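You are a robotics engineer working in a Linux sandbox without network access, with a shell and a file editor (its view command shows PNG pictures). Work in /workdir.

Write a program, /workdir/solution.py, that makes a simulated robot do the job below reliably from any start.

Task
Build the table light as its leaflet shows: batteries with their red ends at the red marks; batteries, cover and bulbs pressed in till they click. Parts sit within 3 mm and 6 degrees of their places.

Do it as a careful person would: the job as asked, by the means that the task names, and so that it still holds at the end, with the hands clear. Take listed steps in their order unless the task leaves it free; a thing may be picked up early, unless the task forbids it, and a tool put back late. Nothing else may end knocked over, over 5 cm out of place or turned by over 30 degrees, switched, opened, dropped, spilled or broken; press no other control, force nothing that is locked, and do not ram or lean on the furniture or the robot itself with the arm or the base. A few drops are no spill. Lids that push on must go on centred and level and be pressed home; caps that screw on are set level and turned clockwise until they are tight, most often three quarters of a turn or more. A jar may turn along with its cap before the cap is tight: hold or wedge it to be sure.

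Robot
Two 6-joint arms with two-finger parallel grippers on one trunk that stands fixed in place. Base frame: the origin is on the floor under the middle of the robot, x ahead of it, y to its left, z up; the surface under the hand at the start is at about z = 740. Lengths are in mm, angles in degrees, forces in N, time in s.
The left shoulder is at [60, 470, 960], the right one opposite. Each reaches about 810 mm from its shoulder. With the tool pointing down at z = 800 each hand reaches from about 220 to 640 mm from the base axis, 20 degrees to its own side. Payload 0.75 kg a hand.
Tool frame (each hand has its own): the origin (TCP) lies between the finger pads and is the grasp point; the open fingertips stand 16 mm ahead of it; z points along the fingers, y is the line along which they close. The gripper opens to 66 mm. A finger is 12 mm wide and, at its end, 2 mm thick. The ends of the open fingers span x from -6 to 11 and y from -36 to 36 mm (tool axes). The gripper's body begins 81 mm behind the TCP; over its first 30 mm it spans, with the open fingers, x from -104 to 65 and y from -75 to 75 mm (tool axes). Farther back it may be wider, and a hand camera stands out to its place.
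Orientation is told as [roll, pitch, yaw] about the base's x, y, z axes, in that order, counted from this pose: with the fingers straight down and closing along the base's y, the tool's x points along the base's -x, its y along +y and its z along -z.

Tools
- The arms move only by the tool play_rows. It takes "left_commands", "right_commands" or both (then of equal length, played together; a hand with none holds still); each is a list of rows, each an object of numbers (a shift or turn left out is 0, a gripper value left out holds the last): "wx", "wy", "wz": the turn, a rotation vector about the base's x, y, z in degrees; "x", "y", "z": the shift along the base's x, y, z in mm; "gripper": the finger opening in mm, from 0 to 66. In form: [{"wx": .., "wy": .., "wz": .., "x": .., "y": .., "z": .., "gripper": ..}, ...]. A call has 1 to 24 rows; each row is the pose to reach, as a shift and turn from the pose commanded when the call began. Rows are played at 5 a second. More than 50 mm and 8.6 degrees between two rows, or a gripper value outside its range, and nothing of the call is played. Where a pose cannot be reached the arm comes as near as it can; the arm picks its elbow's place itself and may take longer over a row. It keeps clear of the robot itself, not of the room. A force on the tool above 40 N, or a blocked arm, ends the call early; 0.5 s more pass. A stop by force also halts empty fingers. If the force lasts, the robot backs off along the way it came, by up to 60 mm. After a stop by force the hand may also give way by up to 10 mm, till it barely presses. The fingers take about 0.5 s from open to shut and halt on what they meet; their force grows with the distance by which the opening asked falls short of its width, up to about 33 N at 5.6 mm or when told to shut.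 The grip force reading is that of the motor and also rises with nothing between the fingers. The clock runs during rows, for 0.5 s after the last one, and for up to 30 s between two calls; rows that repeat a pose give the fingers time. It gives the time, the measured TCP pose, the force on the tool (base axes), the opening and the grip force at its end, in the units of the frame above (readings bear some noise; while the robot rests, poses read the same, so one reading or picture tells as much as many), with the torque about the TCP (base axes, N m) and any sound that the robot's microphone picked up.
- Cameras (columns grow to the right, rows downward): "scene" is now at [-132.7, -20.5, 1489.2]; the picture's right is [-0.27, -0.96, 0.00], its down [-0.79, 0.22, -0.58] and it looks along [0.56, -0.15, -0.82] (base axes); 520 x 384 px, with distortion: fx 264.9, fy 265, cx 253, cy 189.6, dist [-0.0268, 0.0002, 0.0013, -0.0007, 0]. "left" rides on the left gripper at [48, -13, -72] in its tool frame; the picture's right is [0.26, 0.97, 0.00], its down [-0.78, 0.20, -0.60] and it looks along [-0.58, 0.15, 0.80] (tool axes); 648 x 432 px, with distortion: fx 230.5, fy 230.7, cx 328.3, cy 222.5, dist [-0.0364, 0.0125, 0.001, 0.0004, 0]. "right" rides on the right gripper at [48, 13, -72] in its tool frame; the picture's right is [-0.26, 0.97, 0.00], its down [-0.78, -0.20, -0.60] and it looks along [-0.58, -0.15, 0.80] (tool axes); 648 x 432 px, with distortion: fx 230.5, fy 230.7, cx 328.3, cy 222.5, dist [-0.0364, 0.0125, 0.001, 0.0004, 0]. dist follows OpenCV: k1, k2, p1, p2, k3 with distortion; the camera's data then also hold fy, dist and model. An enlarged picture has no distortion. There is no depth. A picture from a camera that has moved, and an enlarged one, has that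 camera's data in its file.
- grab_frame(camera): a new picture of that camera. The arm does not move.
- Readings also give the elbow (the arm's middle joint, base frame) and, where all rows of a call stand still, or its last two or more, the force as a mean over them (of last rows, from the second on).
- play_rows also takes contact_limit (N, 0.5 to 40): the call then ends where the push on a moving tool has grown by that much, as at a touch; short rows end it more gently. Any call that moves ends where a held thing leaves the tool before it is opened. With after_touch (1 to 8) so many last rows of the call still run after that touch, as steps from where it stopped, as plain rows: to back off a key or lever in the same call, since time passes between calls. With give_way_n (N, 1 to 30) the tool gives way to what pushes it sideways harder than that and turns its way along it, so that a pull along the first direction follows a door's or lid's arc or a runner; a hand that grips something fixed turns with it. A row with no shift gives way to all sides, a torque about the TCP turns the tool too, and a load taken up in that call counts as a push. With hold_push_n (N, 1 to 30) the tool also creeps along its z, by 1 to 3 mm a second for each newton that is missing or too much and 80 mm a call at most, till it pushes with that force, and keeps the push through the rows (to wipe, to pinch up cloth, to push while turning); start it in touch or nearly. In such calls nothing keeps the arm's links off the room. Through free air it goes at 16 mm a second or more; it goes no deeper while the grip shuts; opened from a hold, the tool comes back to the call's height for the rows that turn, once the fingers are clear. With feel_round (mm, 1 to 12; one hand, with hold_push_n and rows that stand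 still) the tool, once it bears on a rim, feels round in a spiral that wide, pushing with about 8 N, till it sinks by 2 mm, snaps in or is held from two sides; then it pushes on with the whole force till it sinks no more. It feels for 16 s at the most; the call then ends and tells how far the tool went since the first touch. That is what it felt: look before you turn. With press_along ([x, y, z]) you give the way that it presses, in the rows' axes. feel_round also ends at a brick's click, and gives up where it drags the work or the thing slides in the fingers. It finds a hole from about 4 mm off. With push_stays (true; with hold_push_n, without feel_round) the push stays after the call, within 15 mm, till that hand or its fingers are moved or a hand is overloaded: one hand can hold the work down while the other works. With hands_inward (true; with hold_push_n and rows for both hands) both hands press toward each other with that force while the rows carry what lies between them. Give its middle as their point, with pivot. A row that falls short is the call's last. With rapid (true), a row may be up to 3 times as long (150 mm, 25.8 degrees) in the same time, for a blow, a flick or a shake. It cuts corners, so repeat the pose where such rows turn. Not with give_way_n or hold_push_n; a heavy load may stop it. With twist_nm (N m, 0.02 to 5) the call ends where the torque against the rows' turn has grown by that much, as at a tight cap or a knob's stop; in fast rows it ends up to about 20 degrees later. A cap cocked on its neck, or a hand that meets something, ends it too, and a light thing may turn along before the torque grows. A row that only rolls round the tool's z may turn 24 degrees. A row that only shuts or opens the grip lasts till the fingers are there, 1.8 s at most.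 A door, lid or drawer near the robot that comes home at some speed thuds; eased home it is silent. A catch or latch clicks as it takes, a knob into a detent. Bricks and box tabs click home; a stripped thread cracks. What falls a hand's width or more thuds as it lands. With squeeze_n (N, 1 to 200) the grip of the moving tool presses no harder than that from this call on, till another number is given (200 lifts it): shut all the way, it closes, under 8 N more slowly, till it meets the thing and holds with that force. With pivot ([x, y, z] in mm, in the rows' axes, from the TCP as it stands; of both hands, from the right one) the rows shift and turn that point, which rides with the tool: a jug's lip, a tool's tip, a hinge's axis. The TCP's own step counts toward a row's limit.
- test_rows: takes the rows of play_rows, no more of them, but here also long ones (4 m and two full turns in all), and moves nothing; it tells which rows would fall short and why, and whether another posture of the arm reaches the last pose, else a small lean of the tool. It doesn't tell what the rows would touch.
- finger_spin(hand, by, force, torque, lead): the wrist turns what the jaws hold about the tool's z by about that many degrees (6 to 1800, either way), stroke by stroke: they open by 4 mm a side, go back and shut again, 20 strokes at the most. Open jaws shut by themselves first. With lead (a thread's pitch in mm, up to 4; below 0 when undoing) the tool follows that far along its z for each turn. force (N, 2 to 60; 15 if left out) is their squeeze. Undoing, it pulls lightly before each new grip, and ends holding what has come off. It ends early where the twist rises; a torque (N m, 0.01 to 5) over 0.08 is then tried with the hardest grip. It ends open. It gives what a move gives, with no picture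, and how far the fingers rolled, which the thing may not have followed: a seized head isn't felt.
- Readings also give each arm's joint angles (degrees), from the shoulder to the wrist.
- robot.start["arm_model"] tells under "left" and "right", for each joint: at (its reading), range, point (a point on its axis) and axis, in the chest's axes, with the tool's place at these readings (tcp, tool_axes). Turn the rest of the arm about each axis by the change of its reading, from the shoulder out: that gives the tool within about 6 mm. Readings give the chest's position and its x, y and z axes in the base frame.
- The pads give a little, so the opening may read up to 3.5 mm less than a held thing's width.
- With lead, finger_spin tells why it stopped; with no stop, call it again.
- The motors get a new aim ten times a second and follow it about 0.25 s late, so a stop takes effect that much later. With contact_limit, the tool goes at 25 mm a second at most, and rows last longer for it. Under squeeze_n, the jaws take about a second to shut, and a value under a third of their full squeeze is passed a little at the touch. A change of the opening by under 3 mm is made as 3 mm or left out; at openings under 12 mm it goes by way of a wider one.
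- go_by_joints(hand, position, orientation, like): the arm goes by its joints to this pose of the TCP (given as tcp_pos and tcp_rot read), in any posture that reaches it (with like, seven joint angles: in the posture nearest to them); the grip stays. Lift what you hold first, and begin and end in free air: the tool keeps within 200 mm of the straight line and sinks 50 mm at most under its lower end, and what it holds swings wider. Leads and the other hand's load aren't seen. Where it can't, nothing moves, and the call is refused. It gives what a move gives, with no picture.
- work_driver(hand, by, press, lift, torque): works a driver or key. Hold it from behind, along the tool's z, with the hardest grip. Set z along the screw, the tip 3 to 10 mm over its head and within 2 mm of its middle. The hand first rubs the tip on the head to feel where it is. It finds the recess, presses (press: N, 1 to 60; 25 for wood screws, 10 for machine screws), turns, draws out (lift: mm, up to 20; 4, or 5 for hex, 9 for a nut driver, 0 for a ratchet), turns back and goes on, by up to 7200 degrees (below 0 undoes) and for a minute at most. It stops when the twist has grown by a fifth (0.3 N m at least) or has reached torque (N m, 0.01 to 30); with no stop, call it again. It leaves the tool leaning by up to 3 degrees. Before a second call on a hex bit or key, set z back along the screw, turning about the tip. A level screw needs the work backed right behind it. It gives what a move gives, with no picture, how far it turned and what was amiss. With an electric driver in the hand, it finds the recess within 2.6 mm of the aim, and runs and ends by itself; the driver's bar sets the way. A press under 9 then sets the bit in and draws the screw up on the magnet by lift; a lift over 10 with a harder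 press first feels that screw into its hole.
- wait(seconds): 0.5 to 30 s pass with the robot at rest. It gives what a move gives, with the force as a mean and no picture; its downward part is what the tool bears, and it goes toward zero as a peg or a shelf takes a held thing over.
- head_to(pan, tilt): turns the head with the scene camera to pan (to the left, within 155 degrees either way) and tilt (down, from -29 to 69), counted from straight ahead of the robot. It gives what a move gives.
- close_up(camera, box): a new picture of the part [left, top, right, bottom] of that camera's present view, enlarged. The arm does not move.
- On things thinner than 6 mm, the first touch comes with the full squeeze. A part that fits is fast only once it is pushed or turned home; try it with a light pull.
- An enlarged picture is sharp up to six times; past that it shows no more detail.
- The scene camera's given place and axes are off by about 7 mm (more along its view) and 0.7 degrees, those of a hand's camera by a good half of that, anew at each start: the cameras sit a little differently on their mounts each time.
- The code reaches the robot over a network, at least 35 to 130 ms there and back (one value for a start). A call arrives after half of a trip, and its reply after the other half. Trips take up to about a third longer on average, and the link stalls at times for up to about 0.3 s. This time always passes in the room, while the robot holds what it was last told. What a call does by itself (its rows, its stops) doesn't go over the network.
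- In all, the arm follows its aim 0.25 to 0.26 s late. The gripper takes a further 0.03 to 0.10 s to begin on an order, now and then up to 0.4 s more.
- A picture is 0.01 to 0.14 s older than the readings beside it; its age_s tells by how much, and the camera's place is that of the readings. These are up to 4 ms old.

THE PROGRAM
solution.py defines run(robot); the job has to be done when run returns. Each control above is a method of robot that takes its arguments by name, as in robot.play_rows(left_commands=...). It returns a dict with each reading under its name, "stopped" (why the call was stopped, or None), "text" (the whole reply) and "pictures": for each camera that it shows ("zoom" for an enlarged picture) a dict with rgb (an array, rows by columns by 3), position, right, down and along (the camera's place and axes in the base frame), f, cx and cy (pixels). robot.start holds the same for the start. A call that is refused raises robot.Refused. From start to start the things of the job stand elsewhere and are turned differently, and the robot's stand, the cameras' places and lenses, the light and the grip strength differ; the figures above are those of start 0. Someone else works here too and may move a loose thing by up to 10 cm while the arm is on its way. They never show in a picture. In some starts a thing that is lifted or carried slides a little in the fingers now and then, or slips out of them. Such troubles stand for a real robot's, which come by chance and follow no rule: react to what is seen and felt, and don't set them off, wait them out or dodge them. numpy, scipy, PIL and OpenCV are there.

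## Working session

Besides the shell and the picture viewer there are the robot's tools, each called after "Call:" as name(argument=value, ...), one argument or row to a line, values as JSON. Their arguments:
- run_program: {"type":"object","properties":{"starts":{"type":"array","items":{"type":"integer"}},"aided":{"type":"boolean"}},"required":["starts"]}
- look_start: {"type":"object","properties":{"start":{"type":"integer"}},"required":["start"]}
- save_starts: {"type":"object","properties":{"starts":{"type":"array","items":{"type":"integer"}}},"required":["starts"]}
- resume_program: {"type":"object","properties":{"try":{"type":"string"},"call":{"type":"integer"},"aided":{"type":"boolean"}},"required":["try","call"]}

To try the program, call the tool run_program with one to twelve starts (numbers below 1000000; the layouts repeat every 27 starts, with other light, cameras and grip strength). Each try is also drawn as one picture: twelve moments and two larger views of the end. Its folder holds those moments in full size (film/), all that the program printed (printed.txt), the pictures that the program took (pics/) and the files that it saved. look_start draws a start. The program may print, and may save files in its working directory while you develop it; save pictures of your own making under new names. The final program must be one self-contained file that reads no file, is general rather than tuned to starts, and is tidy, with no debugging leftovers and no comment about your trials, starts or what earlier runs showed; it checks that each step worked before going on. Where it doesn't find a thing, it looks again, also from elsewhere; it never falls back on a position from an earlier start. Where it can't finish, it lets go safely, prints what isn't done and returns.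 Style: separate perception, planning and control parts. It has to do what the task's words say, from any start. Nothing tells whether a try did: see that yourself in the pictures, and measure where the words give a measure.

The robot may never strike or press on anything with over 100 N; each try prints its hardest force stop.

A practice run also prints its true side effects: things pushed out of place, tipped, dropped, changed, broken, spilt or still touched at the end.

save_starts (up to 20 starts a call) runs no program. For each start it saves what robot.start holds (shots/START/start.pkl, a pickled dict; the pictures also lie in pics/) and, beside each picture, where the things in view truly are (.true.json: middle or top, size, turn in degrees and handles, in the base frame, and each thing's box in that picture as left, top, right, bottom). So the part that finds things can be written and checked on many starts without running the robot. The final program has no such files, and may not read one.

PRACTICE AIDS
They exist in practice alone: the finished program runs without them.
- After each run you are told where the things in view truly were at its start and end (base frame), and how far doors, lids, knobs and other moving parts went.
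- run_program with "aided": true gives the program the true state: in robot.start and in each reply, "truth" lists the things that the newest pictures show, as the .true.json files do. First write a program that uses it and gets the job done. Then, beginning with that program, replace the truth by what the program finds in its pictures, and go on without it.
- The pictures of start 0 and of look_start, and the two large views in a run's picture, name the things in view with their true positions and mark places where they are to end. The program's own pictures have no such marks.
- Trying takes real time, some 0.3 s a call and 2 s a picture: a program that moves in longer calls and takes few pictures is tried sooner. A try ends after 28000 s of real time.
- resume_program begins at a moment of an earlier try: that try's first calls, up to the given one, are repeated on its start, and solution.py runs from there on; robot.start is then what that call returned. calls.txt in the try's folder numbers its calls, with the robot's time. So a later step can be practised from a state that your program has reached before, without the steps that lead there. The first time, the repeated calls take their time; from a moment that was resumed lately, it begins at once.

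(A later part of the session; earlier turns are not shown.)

```bash
cd /workdir && wc -l src/*.py && cat src/k_plan.py
```

```text
    70 src/a_geom.py
   226 src/b_shapes.py
    84 src/c_things.py
   143 src/d_arm.py
   242 src/e_track.py
   125 src/f_calib.py
    99 src/g_eyes.py
   141 src/h_paint.py
   331 src/i_find.py
    96 src/i_gauge.py
   146 src/i_world.py
   138 src/j_room.py
   469 src/k_plan.py
   220 src/m_control.py
   316 src/n_scout.py
   394 src/o_carry.py
   187 src/p_build.py
  3427 total


# ======================================================================================
# Planning, part 2: how to hold a part, and with which arm to move it
# ======================================================================================

HOVER = 45.0
PADS = np.array([PAD_X, 0.0, 10.0])  # where the pads meet a part, in the tool frame
PICK_GAPS = {6.0: 0.0, 3.0: 0.4, 1.5: 1.4}  # room beside each pad, and what it costs
PUT_GAPS = {7.0: 0.0, 3.0: 0.3}
# A cover that lies too far off is gripped askew: by these leans and turns, with this room beside the pads.
SKEWS, SKEW_GAPS = [(6, 8), (12, 16), (18, 16), (24, 20)], {6.0: 1.0, 12.0: 1.2}
RELAY_COST = 2.5
FULL_SQUEEZE = 200.0


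class Grip:
    """A way to hold a part: the tool's pose T in its frame, and the width between the pads."""

    def __init__(self, T, width, squeeze, cost):
        self.T, self.width, self.squeeze, self.cost = T, width, squeeze, cost


def grips_across(width, spot, depth, squeeze, costs):
    """Grips along the part's y, one for each tilt; at a tilt above 0 the camera is low. The pads
    meet the spot depth mm ahead of the TCP, a thin part that lies with their lower corner."""
    grips = []
    for tilt, cost in costs.items():
        R = about(1, -tilt) @ TOOL_DOWN
        corner = 2.6 * np.sign(tilt) * np.cos(np.radians(tilt)) * (abs(tilt) > 35 and width < 20)
        grips.append(Grip(pose(R, spot - R @ (PAD_X - corner, 0, depth)), width, squeeze, cost))
    return grips


def grips_endwise(length, depth, squeeze, cost):
    turns = [np.array([[0, 0, 1], [side, 0, 0], [0, side, 0]]) for side in (-1, 1)]
    return [Grip(pose(R, length / 2 * UP - R @ (PAD_X, 0, depth)), length, squeeze, cost) for R in turns]


def either_way(costs, extra=0.0):
    return {side * tilt: cost + extra * (side < 0) for tilt, cost in costs.items() for side in (1, -1)}


def grips_for(thing):
    if thing.name == "stem":
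        dish = thing.shape.length - 16.5
        return (grips_across(39.0, dish * UP, 8.0, FULL_SQUEEZE, {
                    5: 0.4, 15: 0.1, 25: 0, 35: 0.1, 43: 0.3, 50: 0.4, 57: 0.5, 65: 0.8, 75: 1.1, 90: 1.2,
                    -15: 1.0, -55: 1.2, -65: 1.2, -75: 1.3, -90: 1.3})
                + grips_across(14.8, (PEG + dish) / 2 * UP, 10.0, FULL_SQUEEZE,
                               either_way({75: 1.3, 90: 1.2, 105: 1.2, 120: 1.3, 135: 1.5})))
    if thing.name == "bulb":
        return (grips_across(15.0, 24.5 * UP, 11.2, FULL_SQUEEZE, {
                    10: 0, 30: 0, 45: 0.2, 55: 0, 62: 0.05, 70: 0.2, 80: 0.5, 90: 0.9, -45: 0.7, -60: 0.6,
                    -70: 0.7, -80: 0.9, -90: 0.9, **either_way({105: 1, 120: 1, 135: 1.2})})
                + grips_across(13.4, 12.0 * UP, 11.6, 15, either_way({70: 1.6, 90: 1.5, 110: 1.6}))
                + grips_endwise(BULB.length, 12.5, 12, 1.0))
    if thing.name == "battery":
        return (grips_across(14.0, 24.5 * UP, 11.2, FULL_SQUEEZE,
                             either_way({90 + lean: (lean / 45) ** 2 for lean in range(-50, 51, 10)}))
                + [grip for z in (9.0, 40.0) for grip in grips_across(14.0, z * UP, 11.2, FULL_SQUEEZE, either_way({90: 1.2}))]
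                + grips_endwise(BATTERY_WITH_NUB, 12.0, 20, 0.5))
    if thing.name == "cover":
        return grips_across(29.0, 13 * UP, 9.0, FULL_SQUEEZE, {tilt: (tilt / 45) ** 2 for tilt in range(-45, 46, 9)})
    if thing.name == "base":
        width, height = (29.0, 41) if thing.shape is COVERED_BASE else (21.9, 37)
        return [grip for x in (0, -49, 49) for grip in grips_across(
            width, np.array([x, HOLDER_Y, height]), 13.0, FULL_SQUEEZE,
            {tilt: (tilt / 60) ** 2 + abs(x) / 40 for tilt in range(-50, 51, 10)})]
    return grips_across(37.5, 28 * UP, 9.0, 12, {
        0: 0.1, 10: 0, 20: 0, 30: 0.15, 40: 0.4, 50: 0.9, 65: 1.2, 80: 1.6, -12: 0.4, -25: 0.7, -40: 0.85, -55: 1.2})


def spins(shape, step):
    """The turns about its z that leave a part looking the same."""
    return pose(about(2, np.arange(0, 360, step if isinstance(shape, Turned) else 180)))


def skewed(lean, turn):
    """The poses, in a cover's frame, that are off by these angles and still let a grip square it."""
    skews = [twist_pose(np.array([0, 0, lean / 6, side * lean, 0, way * turn]), 13 * UP)
             for side in (-1, 1) for way in (-1, 0, 1)]
    return (np.array(skews)[:, None] @ spins(COVER, 180)).reshape(-1, 4, 4)


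def levelled(shape, T):
    """The pose of a part that looks as it does at T, with its y level if it is round."""
    if not isinstance(shape, Turned):
        return T
    return on_axis(T[:3, 3], T[:3, 2]) @ pose(about(2, np.degrees(np.arctan2(T[1, 2], T[0, 2]))))


def lying(shape):
    """The pose in which a round part lies on the plane z = 0, its middle over the origin."""
    z, r = np.array([spot for profile, _ in shape.pieces for spot in profile], float).T
    rise = np.radians(np.arange(0, 25, 0.25))[:, None]
    heights = (r * np.cos(rise) - (z - shape.length / 2) * np.sin(rise)).max(axis=1)
    axis = np.array([np.cos(rise[heights.argmin(), 0]), 0, np.sin(rise[heights.argmin(), 0])])
    return on_axis(heights.min() * UP - shape.length / 2 * axis, axis)


def strain(q):
    """What it costs to work in a posture: near its limits an arm is hard to set finely."""
    room = np.minimum(q - JOINT_LOW, JOINT_HIGH - q)
    cost = np.exp(-np.maximum(room, 0) / 7).sum(axis=-1) + 0.25 * (q[..., 3] / 90) ** 2
    return np.where(room.min(axis=-1) > 2, cost, np.inf)


def way_in(T):
    """The way up from tool poses that keeps a part midway between the fingers."""
    across = T[..., :3, 1]
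    return unit(UP - across * across[..., 2:])


def pose_costs(arm, tools, openings, things=None, hover=HOVER, leeway=0.0):
    """What it costs to come down to each tool pose from hover mm above. The room counts only
    where things are given, and is taken as larger by the leeway."""
    costs = np.full(tools.shape[:-2], np.inf)
    level = (np.abs(tools[..., 2, 1]) < 0.55) & (tools[..., 2, 2] < 0.05)
    tools, openings = tools[level], np.broadcast_to(openings, level.shape)[level]
    low, high = (arm.posture_for(shifted(tools, height * way_in(tools))) for height in (0, hover))
    cost = 2 * tools[:, 2, 1] ** 2 + (strain(low) + strain(high)) / 2
    cost[np.abs(high - low).max(axis=1) > 14 + hover / 4] = np.inf
    for miss in arm.misses:
        cost += np.exp(-(((tools - miss)[:, :3] / (0.5, 0.5, 0.5, 25)) ** 2).sum(axis=(1, 2)))
    for share in (0, 0.1, 0.28, 0.6, 1) if things else ():
        left = np.flatnonzero(np.isfinite(cost))
        if len(left):
            room = arm_gaps(arm, low[left] + share * (high - low)[left], openings[left], things)
            if share == 0.1:  # off the ground, what room there is lies beside the fingers
                cost[left] += 2 * np.exp(-np.maximum(room.min(axis=1) + leeway, 0))
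            else:
                cost[left] += crowding(room + leeway, things) / (1 + 6 * share)
    costs[level] = cost
    return costs


class Reach:
    """For each grip of a part at the pose T: an arm's best tool pose there, the opening, and the
    cost. Gaps tell what each room beside the pads costs; turns, how a grip may be turned on the part."""

    def __init__(self, arm, shape, T, grips, gaps, things, hover=HOVER, leeway=0.0, turns=None):
        turns = spins(shape, 10) if turns is None else turns
        tools = levelled(shape, T) @ turns @ np.array([grip.T for grip in grips])[:, None]
        self.costs, self.openings = np.full(len(grips), np.inf), np.zeros(len(grips))
        self.tools = tools[:, 0].copy()
        things = [*things, Thing("itself", shape, T, berth=-0.5, care=0.0)]
        for gap, extra in gaps.items():
            openings = np.minimum(np.array([grip.width for grip in grips]) + 2 * gap, FULL_OPENING)
            asked = np.flatnonzero(self.costs > extra + 0.4)
            costs = pose_costs(arm, tools[asked], openings[asked, None], things, hover, leeway) + extra
            for i, cost in zip(asked, costs):
                if cost.min() < self.costs[i]:
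                    self.costs[i], self.tools[i], self.openings[i] = cost.min(), tools[i, cost.argmin()], openings[i]


class Spot:
    """Where to put a part: a pose, the thing whose sight guides it there, if any, and the heights
    as for a seat."""

    def __init__(self, T, guide=None, entry=0.0, clear=0.0, seat=None):
        self.guide, self.entry, self.clear, self.seat = guide, entry, clear, seat
        self.local, self.hover = inv(guide.T) @ T if guide else T, clear + 28.0
        self.clicks, self.tolerance = (seat.clicks, seat.tolerance) if seat else (False, 0.5)

    @property
    def T(self):
        return self.guide.T @ self.local if self.guide else self.local


class Move:
    """A part's way to a spot: the arm, its grip, and the tool's pose and opening at the pick.
    Onward tells what each grip in each arm would cost from there on."""

    def __init__(self, cost, arm, part, grip, tool, opening, spot, onward):
        self.cost, self.arm, self.part, self.spot, self.onward = cost, arm, part, spot, onward
        self.grip, self.tool, self.opening = grip, tool, opening


class Planner:
    """Chooses arms, grips and spots."""

    def __init__(self, arms, bench):
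        self.arms, self.bench, self.base_weighed = list(arms), bench, None

    def spot_of(self, seat):
        guide = seat.on.part if seat.on else self.bench.base
        return Spot(self.bench.base.T @ seat.T, guide, seat.entry, seat.clear, seat)

    def picks(self, part, leeway=0.0):
        """Each arm's reach for a part where it lies."""
        ways = [(PICK_GAPS, None)]
        if leeway and part.name == "cover":
            ways += [(SKEW_GAPS, skewed(*skew)) for skew in SKEWS]
        for gaps_beside, turns in ways:
            picks = [Reach(arm, part.shape, part.T, grips_for(part), gaps_beside, self.bench.obstacles(but=part),
                           HOVER, leeway, turns) for arm in self.arms]
            if any(np.isfinite(pick.costs).any() for pick in picks):
                break
        return picks

    def puts(self, arm, part, spot, grips=None, leeway=0.0):
        grips = grips or grips_for(part)
        reach = Reach(arm, part.shape, spot.T, grips, PUT_GAPS, self.bench.obstacles(but=part), spot.hover, leeway)
        if spot.guide and part.name == "bulb":  # fingers on its collar would keep the pin from going in
            reach.costs[[apply(grip.T, PADS)[2] < 2 * PIN for grip in grips]] = np.inf
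        if spot.guide and spot.guide.name == "stem":
            others = [Thing(part.name, part.shape, shifted(spot.T, spot.hover * UP)), *self.bench.riders]
            others.remove(spot.guide)
            for i in np.flatnonzero(np.isfinite(reach.costs)):
                view = arm.view_from(shifted(reach.tools[i], spot.hover * UP))
                shown = len(visible_edges(view, spot.guide.shape, spot.guide.T, others))
                reach.costs[i] += 3 * np.exp(-shown / 20) if shown > 24 - 2 * leeway else np.inf
        return reach

    def put_pose(self, arm, part, spot, grip):
        """The tool's pose and its opening for putting a held part on the spot, or None."""
        for leeway in (0, 2, 4):
            reach = self.puts(arm, part, spot, [grip], leeway)
            if np.isfinite(reach.costs[0]):
                return reach.tools[0], reach.openings[0]
        return None

    def press_pose(self, arm, part, opening):
        """A pose of the tool, tilted a little from its present one, in which a face of the fingers'
        ends lies as flat as may be on the part's top; and the middle of that face."""
        tilts = np.arange(-16, 17, 4)
        turns = arm.tool[:3, :3] @ about(1, tilts)
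        flatness = -turns[:, 2] @ PRESSING_FACES[:, 1].T
        points = PRESSING_FACES[flatness.argmax(axis=1), 0]
        tools = pose(turns, part.top - (turns @ points[..., None])[..., 0])
        tools[:, 2, 3] += part.top[2] - apply(tools, FINGER_END.corners)[..., 2].min(axis=1)
        costs = pose_costs(arm, shifted(tools, -3 * UP), opening, self.bench.obstacles(but=part), 12.0, 2.0)
        best = np.minimum(costs + 45 * (1 - flatness.max(axis=1)), 99 + np.abs(tilts)).argmin()
        return tools[best], points[best]

    def seat_for(self, arm, part, grip):
        """The spot of the next seat to try a held part in, or None if this grip reaches none.
        The seat that is hardest for other grips is taken first."""
        spots = [self.spot_of(seat) for seat in self.bench.seats_for(part)]
        spots = [spot for spot in spots if self.puts(arm, part, spot, [grip], 1.0).costs[0] < 1.5 * RELAY_COST]
        return max(spots, key=lambda spot: np.minimum(self.puts(arm, part, spot).costs, 4).sum(), default=None)

    def rest_for(self, arm, part, grip, but):
        """The nearest other spot where a held part can wait, or None."""
        rests = [rest for rest in self.resting_spots(part) if np.linalg.norm(rest.T - but.T) > 30]
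        holds = spins(part.shape, 30) @ grip.T
        rests.sort(key=lambda rest: pose_costs(arm, rest.T @ holds, 0.0).min() - (rest.guide is not None)
                   + np.linalg.norm(rest.T[:3, 3] - part.centre) / 300)
        return next((rest for rest in rests[:25] if self.put_pose(arm, part, rest, grip) is not None), None)

    def _move(self, part, picks, onward, spot):
        """The cheapest move, from each arm's picks and what each grip in each arm costs further on."""
        grips = grips_for(part)
        costs = np.array([pick.costs for pick in picks]) + onward + [grip.cost for grip in grips]
        a, g = np.unravel_index(costs.argmin(), costs.shape)
        return Move(costs[a, g], self.arms[a], part, grips[g], picks[a].tools[g], picks[a].openings[g], spot,
                    onward)

    def revised(self, move):
        """The move, suited to where its part is now seen; it keeps its grip if it can."""
        for leeway in (0.0, 2.5):
            picks = self.picks(move.part, leeway)
            for pick in picks:
                pick.costs += 0.02 * np.minimum([np.linalg.norm(twist_between(move.tool, T)) for T in pick.tools], 50)
            better = self._move(move.part, picks, move.onward, move.spot)
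            if np.isfinite(better.cost):
                return better
        return None

    def easing(self, move):
        """A level shift of the pick, as far as the grip allows one, that keeps the fingers from
        what they pass on their way down."""
        across = unit(move.tool[:3, 1] * [1, 1, 0])
        play = np.clip((move.opening - move.grip.width) / 2 - 1.5, 0, 3)
        shifts = np.array([a * play * across + b * np.cross(UP, across)
                           for a in np.linspace(-1, 1, 5) for b in np.linspace(-3.6, 3.6, 7)])
        ways = shifts[:, None] + np.array([3, 7, 13, 20])[:, None] * way_in(move.tool)
        room = arm_gaps(move.arm, move.arm.posture_for(shifted(move.tool, ways.reshape(-1, 3))), move.opening,
                        self.bench.obstacles(but=move.part)).reshape(len(shifts), -1).min(axis=1)
        note('~easing', room=room[17], best=room.max())  #D
        return shifts[(np.minimum(room, 4) - 0.35 * np.linalg.norm(shifts, axis=1)).argmax()]

    def look_posture(self, move, failed=()):
        """A posture near the pick from which the part shows well, unlike those that have failed."""
        arm, part, things = move.arm, move.part, self.bench.obstacles()
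        hover = shifted(move.tool, HOVER * way_in(move.tool))
        tools = np.array([hover] + [shifted(move.tool @ pose(p=(-x, 0, -z)), up * UP)
                                    for x in (-12, 8, 28) for z in (25, 45, 70) for up in (10, 35)])
        q = arm.posture_for(tools)
        room = arm_gaps(arm, q, FULL_OPENING, things).min(axis=1)
        others = self.bench.sight_blockers(but=part)
        shown = np.array([len(visible_edges(arm.view_from(T), part.shape, part.T, others)) for T in tools])
        score = shown / max(shown.max(), 1) - np.linalg.norm(tools[:, :3, 3] - hover[:3, 3], axis=1) / 250
        score -= np.maximum(8 - room, 0) / 5 + np.maximum(3 - joint_room(q), 0)
        score -= sum(np.exp(-np.abs(q - other).max(axis=1) / 10) for other in failed)
        return q[score.argmax()]

    def next_move(self, seats, leeway=0.0):
        """The next move toward filling the seats, low ones first; None if there is none. The
        parts are shared out so that all seats together cost least."""
        wanted = [seat.rank for part in self.bench.loose for seat in self.bench.seats_for(part) if seat in seats]
        rank, ends = max(wanted, default=None), {}
        for seat in seats:
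            for part in [part for part in self.bench.loose if part.shape is seat.shape][:1]:
                ends[seat] = np.array([self.puts(arm, part, self.spot_of(seat), leeway=leeway).costs
                                       for arm in self.arms])
        later = sum(np.min([np.minimum(ends[seat], 3.5) for seat in ends if seat.rank == other], axis=0)
                    for other in {seat.rank for seat in ends} - {rank})
        ends = {seat: cost + 0.3 * later for seat, cost in ends.items() if seat.rank == rank}
        seats = list(ends)
        parts = [part for part in self.bench.loose if set(self.bench.seats_for(part)) & set(seats)]
        picks = {part: self.picks(part, leeway) for part in parts}
        moves = {(part, seat): self._move(part, picks[part], ends[seat], self.spot_of(seat))
                 for part in parts for seat in seats if part.shape is seat.shape}
        costs = np.array([[min(moves[part, seat].cost, 9) if (part, seat) in moves else 99 for seat in seats]
                          for part in parts]).reshape(len(parts), len(seats))
        pairs = [(parts[i], seats[k]) for i, k in zip(*linear_sum_assignment(costs)) if costs[i, k] < 99]
        pairs.sort(key=lambda pair: min(moves[pair].cost, 9) + apply(pair[1].T, pair[0].corners)[:, 2].max() / 6)
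        for part, seat in pairs:
            options = [moves[part, seat]]
            if options[0].cost > 1.5 * RELAY_COST:
                options.append(self.relay(part, picks[part], ends[seat]))
            best = min(options, key=lambda move: move.cost)
            if np.isfinite(best.cost):
                return best
        return None

    def resting_spots(self, part):
        """Free places where the part can wait: holes of the racks, and level ground."""
        bench, spots = self.bench, []
        others = [thing for thing in bench.obstacles(but=part) if thing not in (TABLE, bench.mat, bench.tray)]
        holes, depth = {"stem": (RACK_HOLES, PEG), "bulb": (SMALL_RACK_HOLES, PIN)}.get(part.name, ([], 0))
        for hole in holes:
            hole = apply(bench.tray.T, hole)
            if all(other.distance(hole + [[0, 0, 5], [0, 0, 45]]).min() > 22 for other in others):
                spots.append(Spot(pose(p=hole - depth * UP), bench.tray, depth, depth))
        upright = part.name == "cover" or "shade" in part.name
        front = bench.tray.centre[0] - 165
        places = np.array([(x, y, yaw) for x in np.arange(front + 25, front + 330, 30)
                           for y in np.arange(bench.mat.centre[1] - 90, bench.tray.centre[1] + 215, 30)
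                           for yaw in range(0, 1 if "shade" in part.name else 180 if upright else 360, 45)])
        at_rest = np.eye(4) if upright else lying(part.shape)
        corners = apply(at_rest, part.corners)
        lo, hi = corners.min(axis=0) - 12, corners.max(axis=0) + 12
        ground = np.array([(x, y, 0.0) for x in np.linspace(lo[0], hi[0], 8) for y in np.linspace(lo[1], hi[1], 4)])
        points = apply(flat_pose(*places.T), ground)
        floor = bench.floor(points)
        points[..., 2] = floor + 8
        free = (np.ptp(floor, axis=1) == 0) & (floor[:, 0] < TABLE_Z + BOARD_TOP) & (points[..., 0].min(axis=1) > front)
        free &= gaps(points, np.zeros(len(ground)), others).min(axis=1) > 8
        return spots + [Spot(T) for T in flat_pose(*places[free].T, floor[free, 0]) @ at_rest]

    def relay(self, part, picks, ends):
        """The first move of the cheapest way over one or two resting spots, given what each grip in
        each arm costs at the end. A spot's room is reckoned only once the way leads over it."""
        grips, rests = grips_for(part), self.resting_spots(part)
        own = np.array([grip.cost for grip in grips])
        first = np.array([pick.costs for pick in picks]) + own
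        if not (rests and np.isfinite(first).any() and np.isfinite(ends).any()):
            return self._move(part, picks, np.inf, None)
        holds = spins(part.shape, 30) @ np.array([grip.T for grip in grips])[:, None]
        there = np.array([[pose_costs(arm, rest.T @ holds, 0.0).min(axis=1) for arm in self.arms] for rest in rests])
        there, known = there + 0.5, np.zeros(len(rests), bool)
        for attempt in range(60):
            doubt = np.where(known, 0.0, attempt / 30)
            last = (there + own + ends).min(axis=(1, 2)) + RELAY_COST + doubt
            hops = there + last[:, None, None]
            onward = (there + own + np.minimum(ends, hops.min(axis=0))).reshape(len(rests), -1)
            totals = (there + first).min(axis=(1, 2)) + onward.min(axis=1) + doubt
            i = totals.argmin()
            a, g = np.unravel_index(onward[i].argmin(), ends.shape)
            way = [i] if ends[a, g] <= hops[:, a, g].min() else [i, hops[:, a, g].argmin()]
            if not np.isfinite(totals[i]) or known[way].all():
                return self._move(part, picks, there[i] + onward[i].min() + RELAY_COST, rests[i])
            for k in (k for k in way if not known[k]):
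                there[k], known[k] = [self.puts(arm, part, rests[k]).costs for arm in self.arms], True
        return self._move(part, picks, np.inf, None)

    def clearing_move(self, part):
        """A move that takes the part well away from where it is, or None."""
        picks = self.picks(part)
        rests = [rest for rest in self.resting_spots(part) if np.linalg.norm(rest.T[:2, 3] - part.centre[:2]) > 110]
        rests.sort(key=lambda rest: (rest.guide is None, np.linalg.norm(rest.T[:2, 3] - part.centre[:2])))
        moves = [self._move(part, picks, [self.puts(arm, part, rest).costs for arm in self.arms], rest)
                 for rest in rests[:5] + rests[5:200:13]]
        return min((move for move in moves if np.isfinite(move.cost)), key=lambda move: move.cost, default=None)

    def in_the_way(self, seats):
        """The loose things that stand near the seats or the parts for them, the nearest first."""
        parts = [part for part in self.bench.loose if any(part.shape is seat.shape for seat in seats)]
        points = np.array([part.centre for part in parts] + [self.spot_of(seat).T[:3, 3] for seat in seats])
        near = {other: np.linalg.norm((points - other.centre)[:, :2], axis=1).min() - other.middle[2]
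                for other in self.bench.loose if parts and other not in parts}
        return sorted((other for other in near if near[other] < 70), key=near.get)

    def base_cost(self, places, seats):
        """How hard the seats would be to fill with the base at each of the places."""
        total = np.zeros(len(places))
        for seat in seats:
            grips = [grip for grip in grips_for(seat) if grip.cost < (0.4 if seat.name == "stem" else 0.9)
                     and grip.width < 45 and (seat.name != "bulb" or grip.T[2, 2] > -0.6)]
            local = levelled(seat.shape, seat.T) @ spins(seat.shape, 30) @ np.array([grip.T for grip in grips])[:, None]
            own = np.repeat([grip.cost for grip in grips], local.shape[1])
            local = local.reshape(-1, 4, 4)
            level = (np.abs(local[:, 2, 1]) < 0.1) & (local[:, 2, 2] < 0)
            tools, costs = places[:, None] @ local[level], [np.full(len(places), 8.0)]
            for arm in self.arms:
                cost = strain(arm.posture_for(shifted(tools, 20 * UP))) + own[level]
                cost[apply(tools, HAND_CORNERS)[..., 0].min(axis=-1) < 190] = np.inf
                nearer = "right" if seat.name == "cover" or "shade" in seat.name else "left"
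                relay = RELAY_COST * (arm.hand != nearer) * (1 + (seat.name == "cover"))
                costs.append(np.sort(cost, axis=1)[:, :2].clip(0, 6).mean(axis=1) + relay)
            total += np.min(costs, axis=0)
        return total

    def base_fits(self, places, margin):
        """Whether the base, at each of the places, stays so far from the other things."""
        bench = self.bench
        rim = np.vstack([outline_edges((-125, 125), (-55, 55), z, ANY, 8)[:, :3] for z in (5, 28)])
        things = [bench.tray, bench.mat, bench.leaflet, *bench.loose]
        points = apply(places, rim)
        return ((gaps(points, np.zeros(len(rim)), things).min(axis=1) > margin)
                & (points[..., 0].min(axis=1) > max(bench.tray.centre[0] - 190, 215)))

    def base_is_settled(self):
        """Whether the base is still about where no drag was found to be of use."""
        return self.base_weighed is not None and np.linalg.norm(twist_between(self.base_weighed, self.bench.base.T)) < 35

    def best_drag(self, least_gain, urgent=()):
        """The arm, its grip and the base's poses for a drag that eases the job, or None. Seats
        that are urgent count threefold."""
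        bench, grips = self.bench, grips_for(self.bench.base)
        seats = [seat for seat in bench.seats if seat.part is None] + 2 * list(urgent)
        here = flat_place(bench.base.T)
        middle = (bench.tray.centre[1] + bench.mat.centre[1]) / 2
        places = np.array([(x, y, here[2] + turn) for x in np.arange(330, max(here[0], 450) + 1, 24)
                           for y in middle + np.arange(-100, 101, 20) for turn in range(-90, 91, 15)])
        places = places[self.base_fits(flat_pose(*places.T), 9)]
        effort = np.linalg.norm((places - here) / (200, 200, 45), axis=1)
        costs = self.base_cost(flat_pose(*places.T), seats) + effort
        limit = self.base_cost(bench.base.T[None], seats)[0] - least_gain
        flipped = pose(about(2, 180.0), (2 * PAD_X, 0, 0))
        grips += [Grip(grip.T @ flipped, grip.width, grip.squeeze, grip.cost) for grip in grips]
        riders = bench.riders
        skins = apply(bench.base.T @ np.array([grip.T for grip in grips]), gripper_skin(grips[0].width + 10))
        room = gaps(skins, np.zeros(skins.shape[1]), [TABLE] + [part for part in riders if part.name != "cover"]).min(axis=1)
        grips = [grip for grip, gap in zip(grips, room) if gap > 1.5]
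        holds = np.array([grip.T for grip in grips])
        things = [thing for thing in bench.obstacles(but=bench.base) if thing not in riders]
        snug = next((gap for gap in (4, 0) if self.base_fits(bench.base.T[None], gap)[0]), -3)
        for i in np.argsort(costs)[:150]:
            if costs[i] > limit or not grips:
                break
            for turn_from in (0.0, 0.5):
                share = np.linspace(0, 1, 13)[:, None]
                share = np.c_[share, share, np.clip((share - turn_from) / (1 - turn_from), 0, 1)]
                path = flat_pose(*(here + share * (places[i] - here)).T)
                if not self.base_fits(path[1:], snug).all():
                    continue
                for arm in self.arms:
                    tools = path[None, ::3] @ holds[:, None]
                    cost = pose_costs(arm, tools, grips[0].width + 10, things)
                    smooth = np.abs(np.diff(arm.posture_for(tools), axis=1)).max(axis=(1, 2)) < 45
                    cost = np.where(smooth, cost.max(axis=1), np.inf) + [grip.cost for grip in grips]
                    if np.isfinite(cost.min()):
                        return arm, grips[cost.argmin()], path
        self.base_weighed = bench.base.T
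        return None
```

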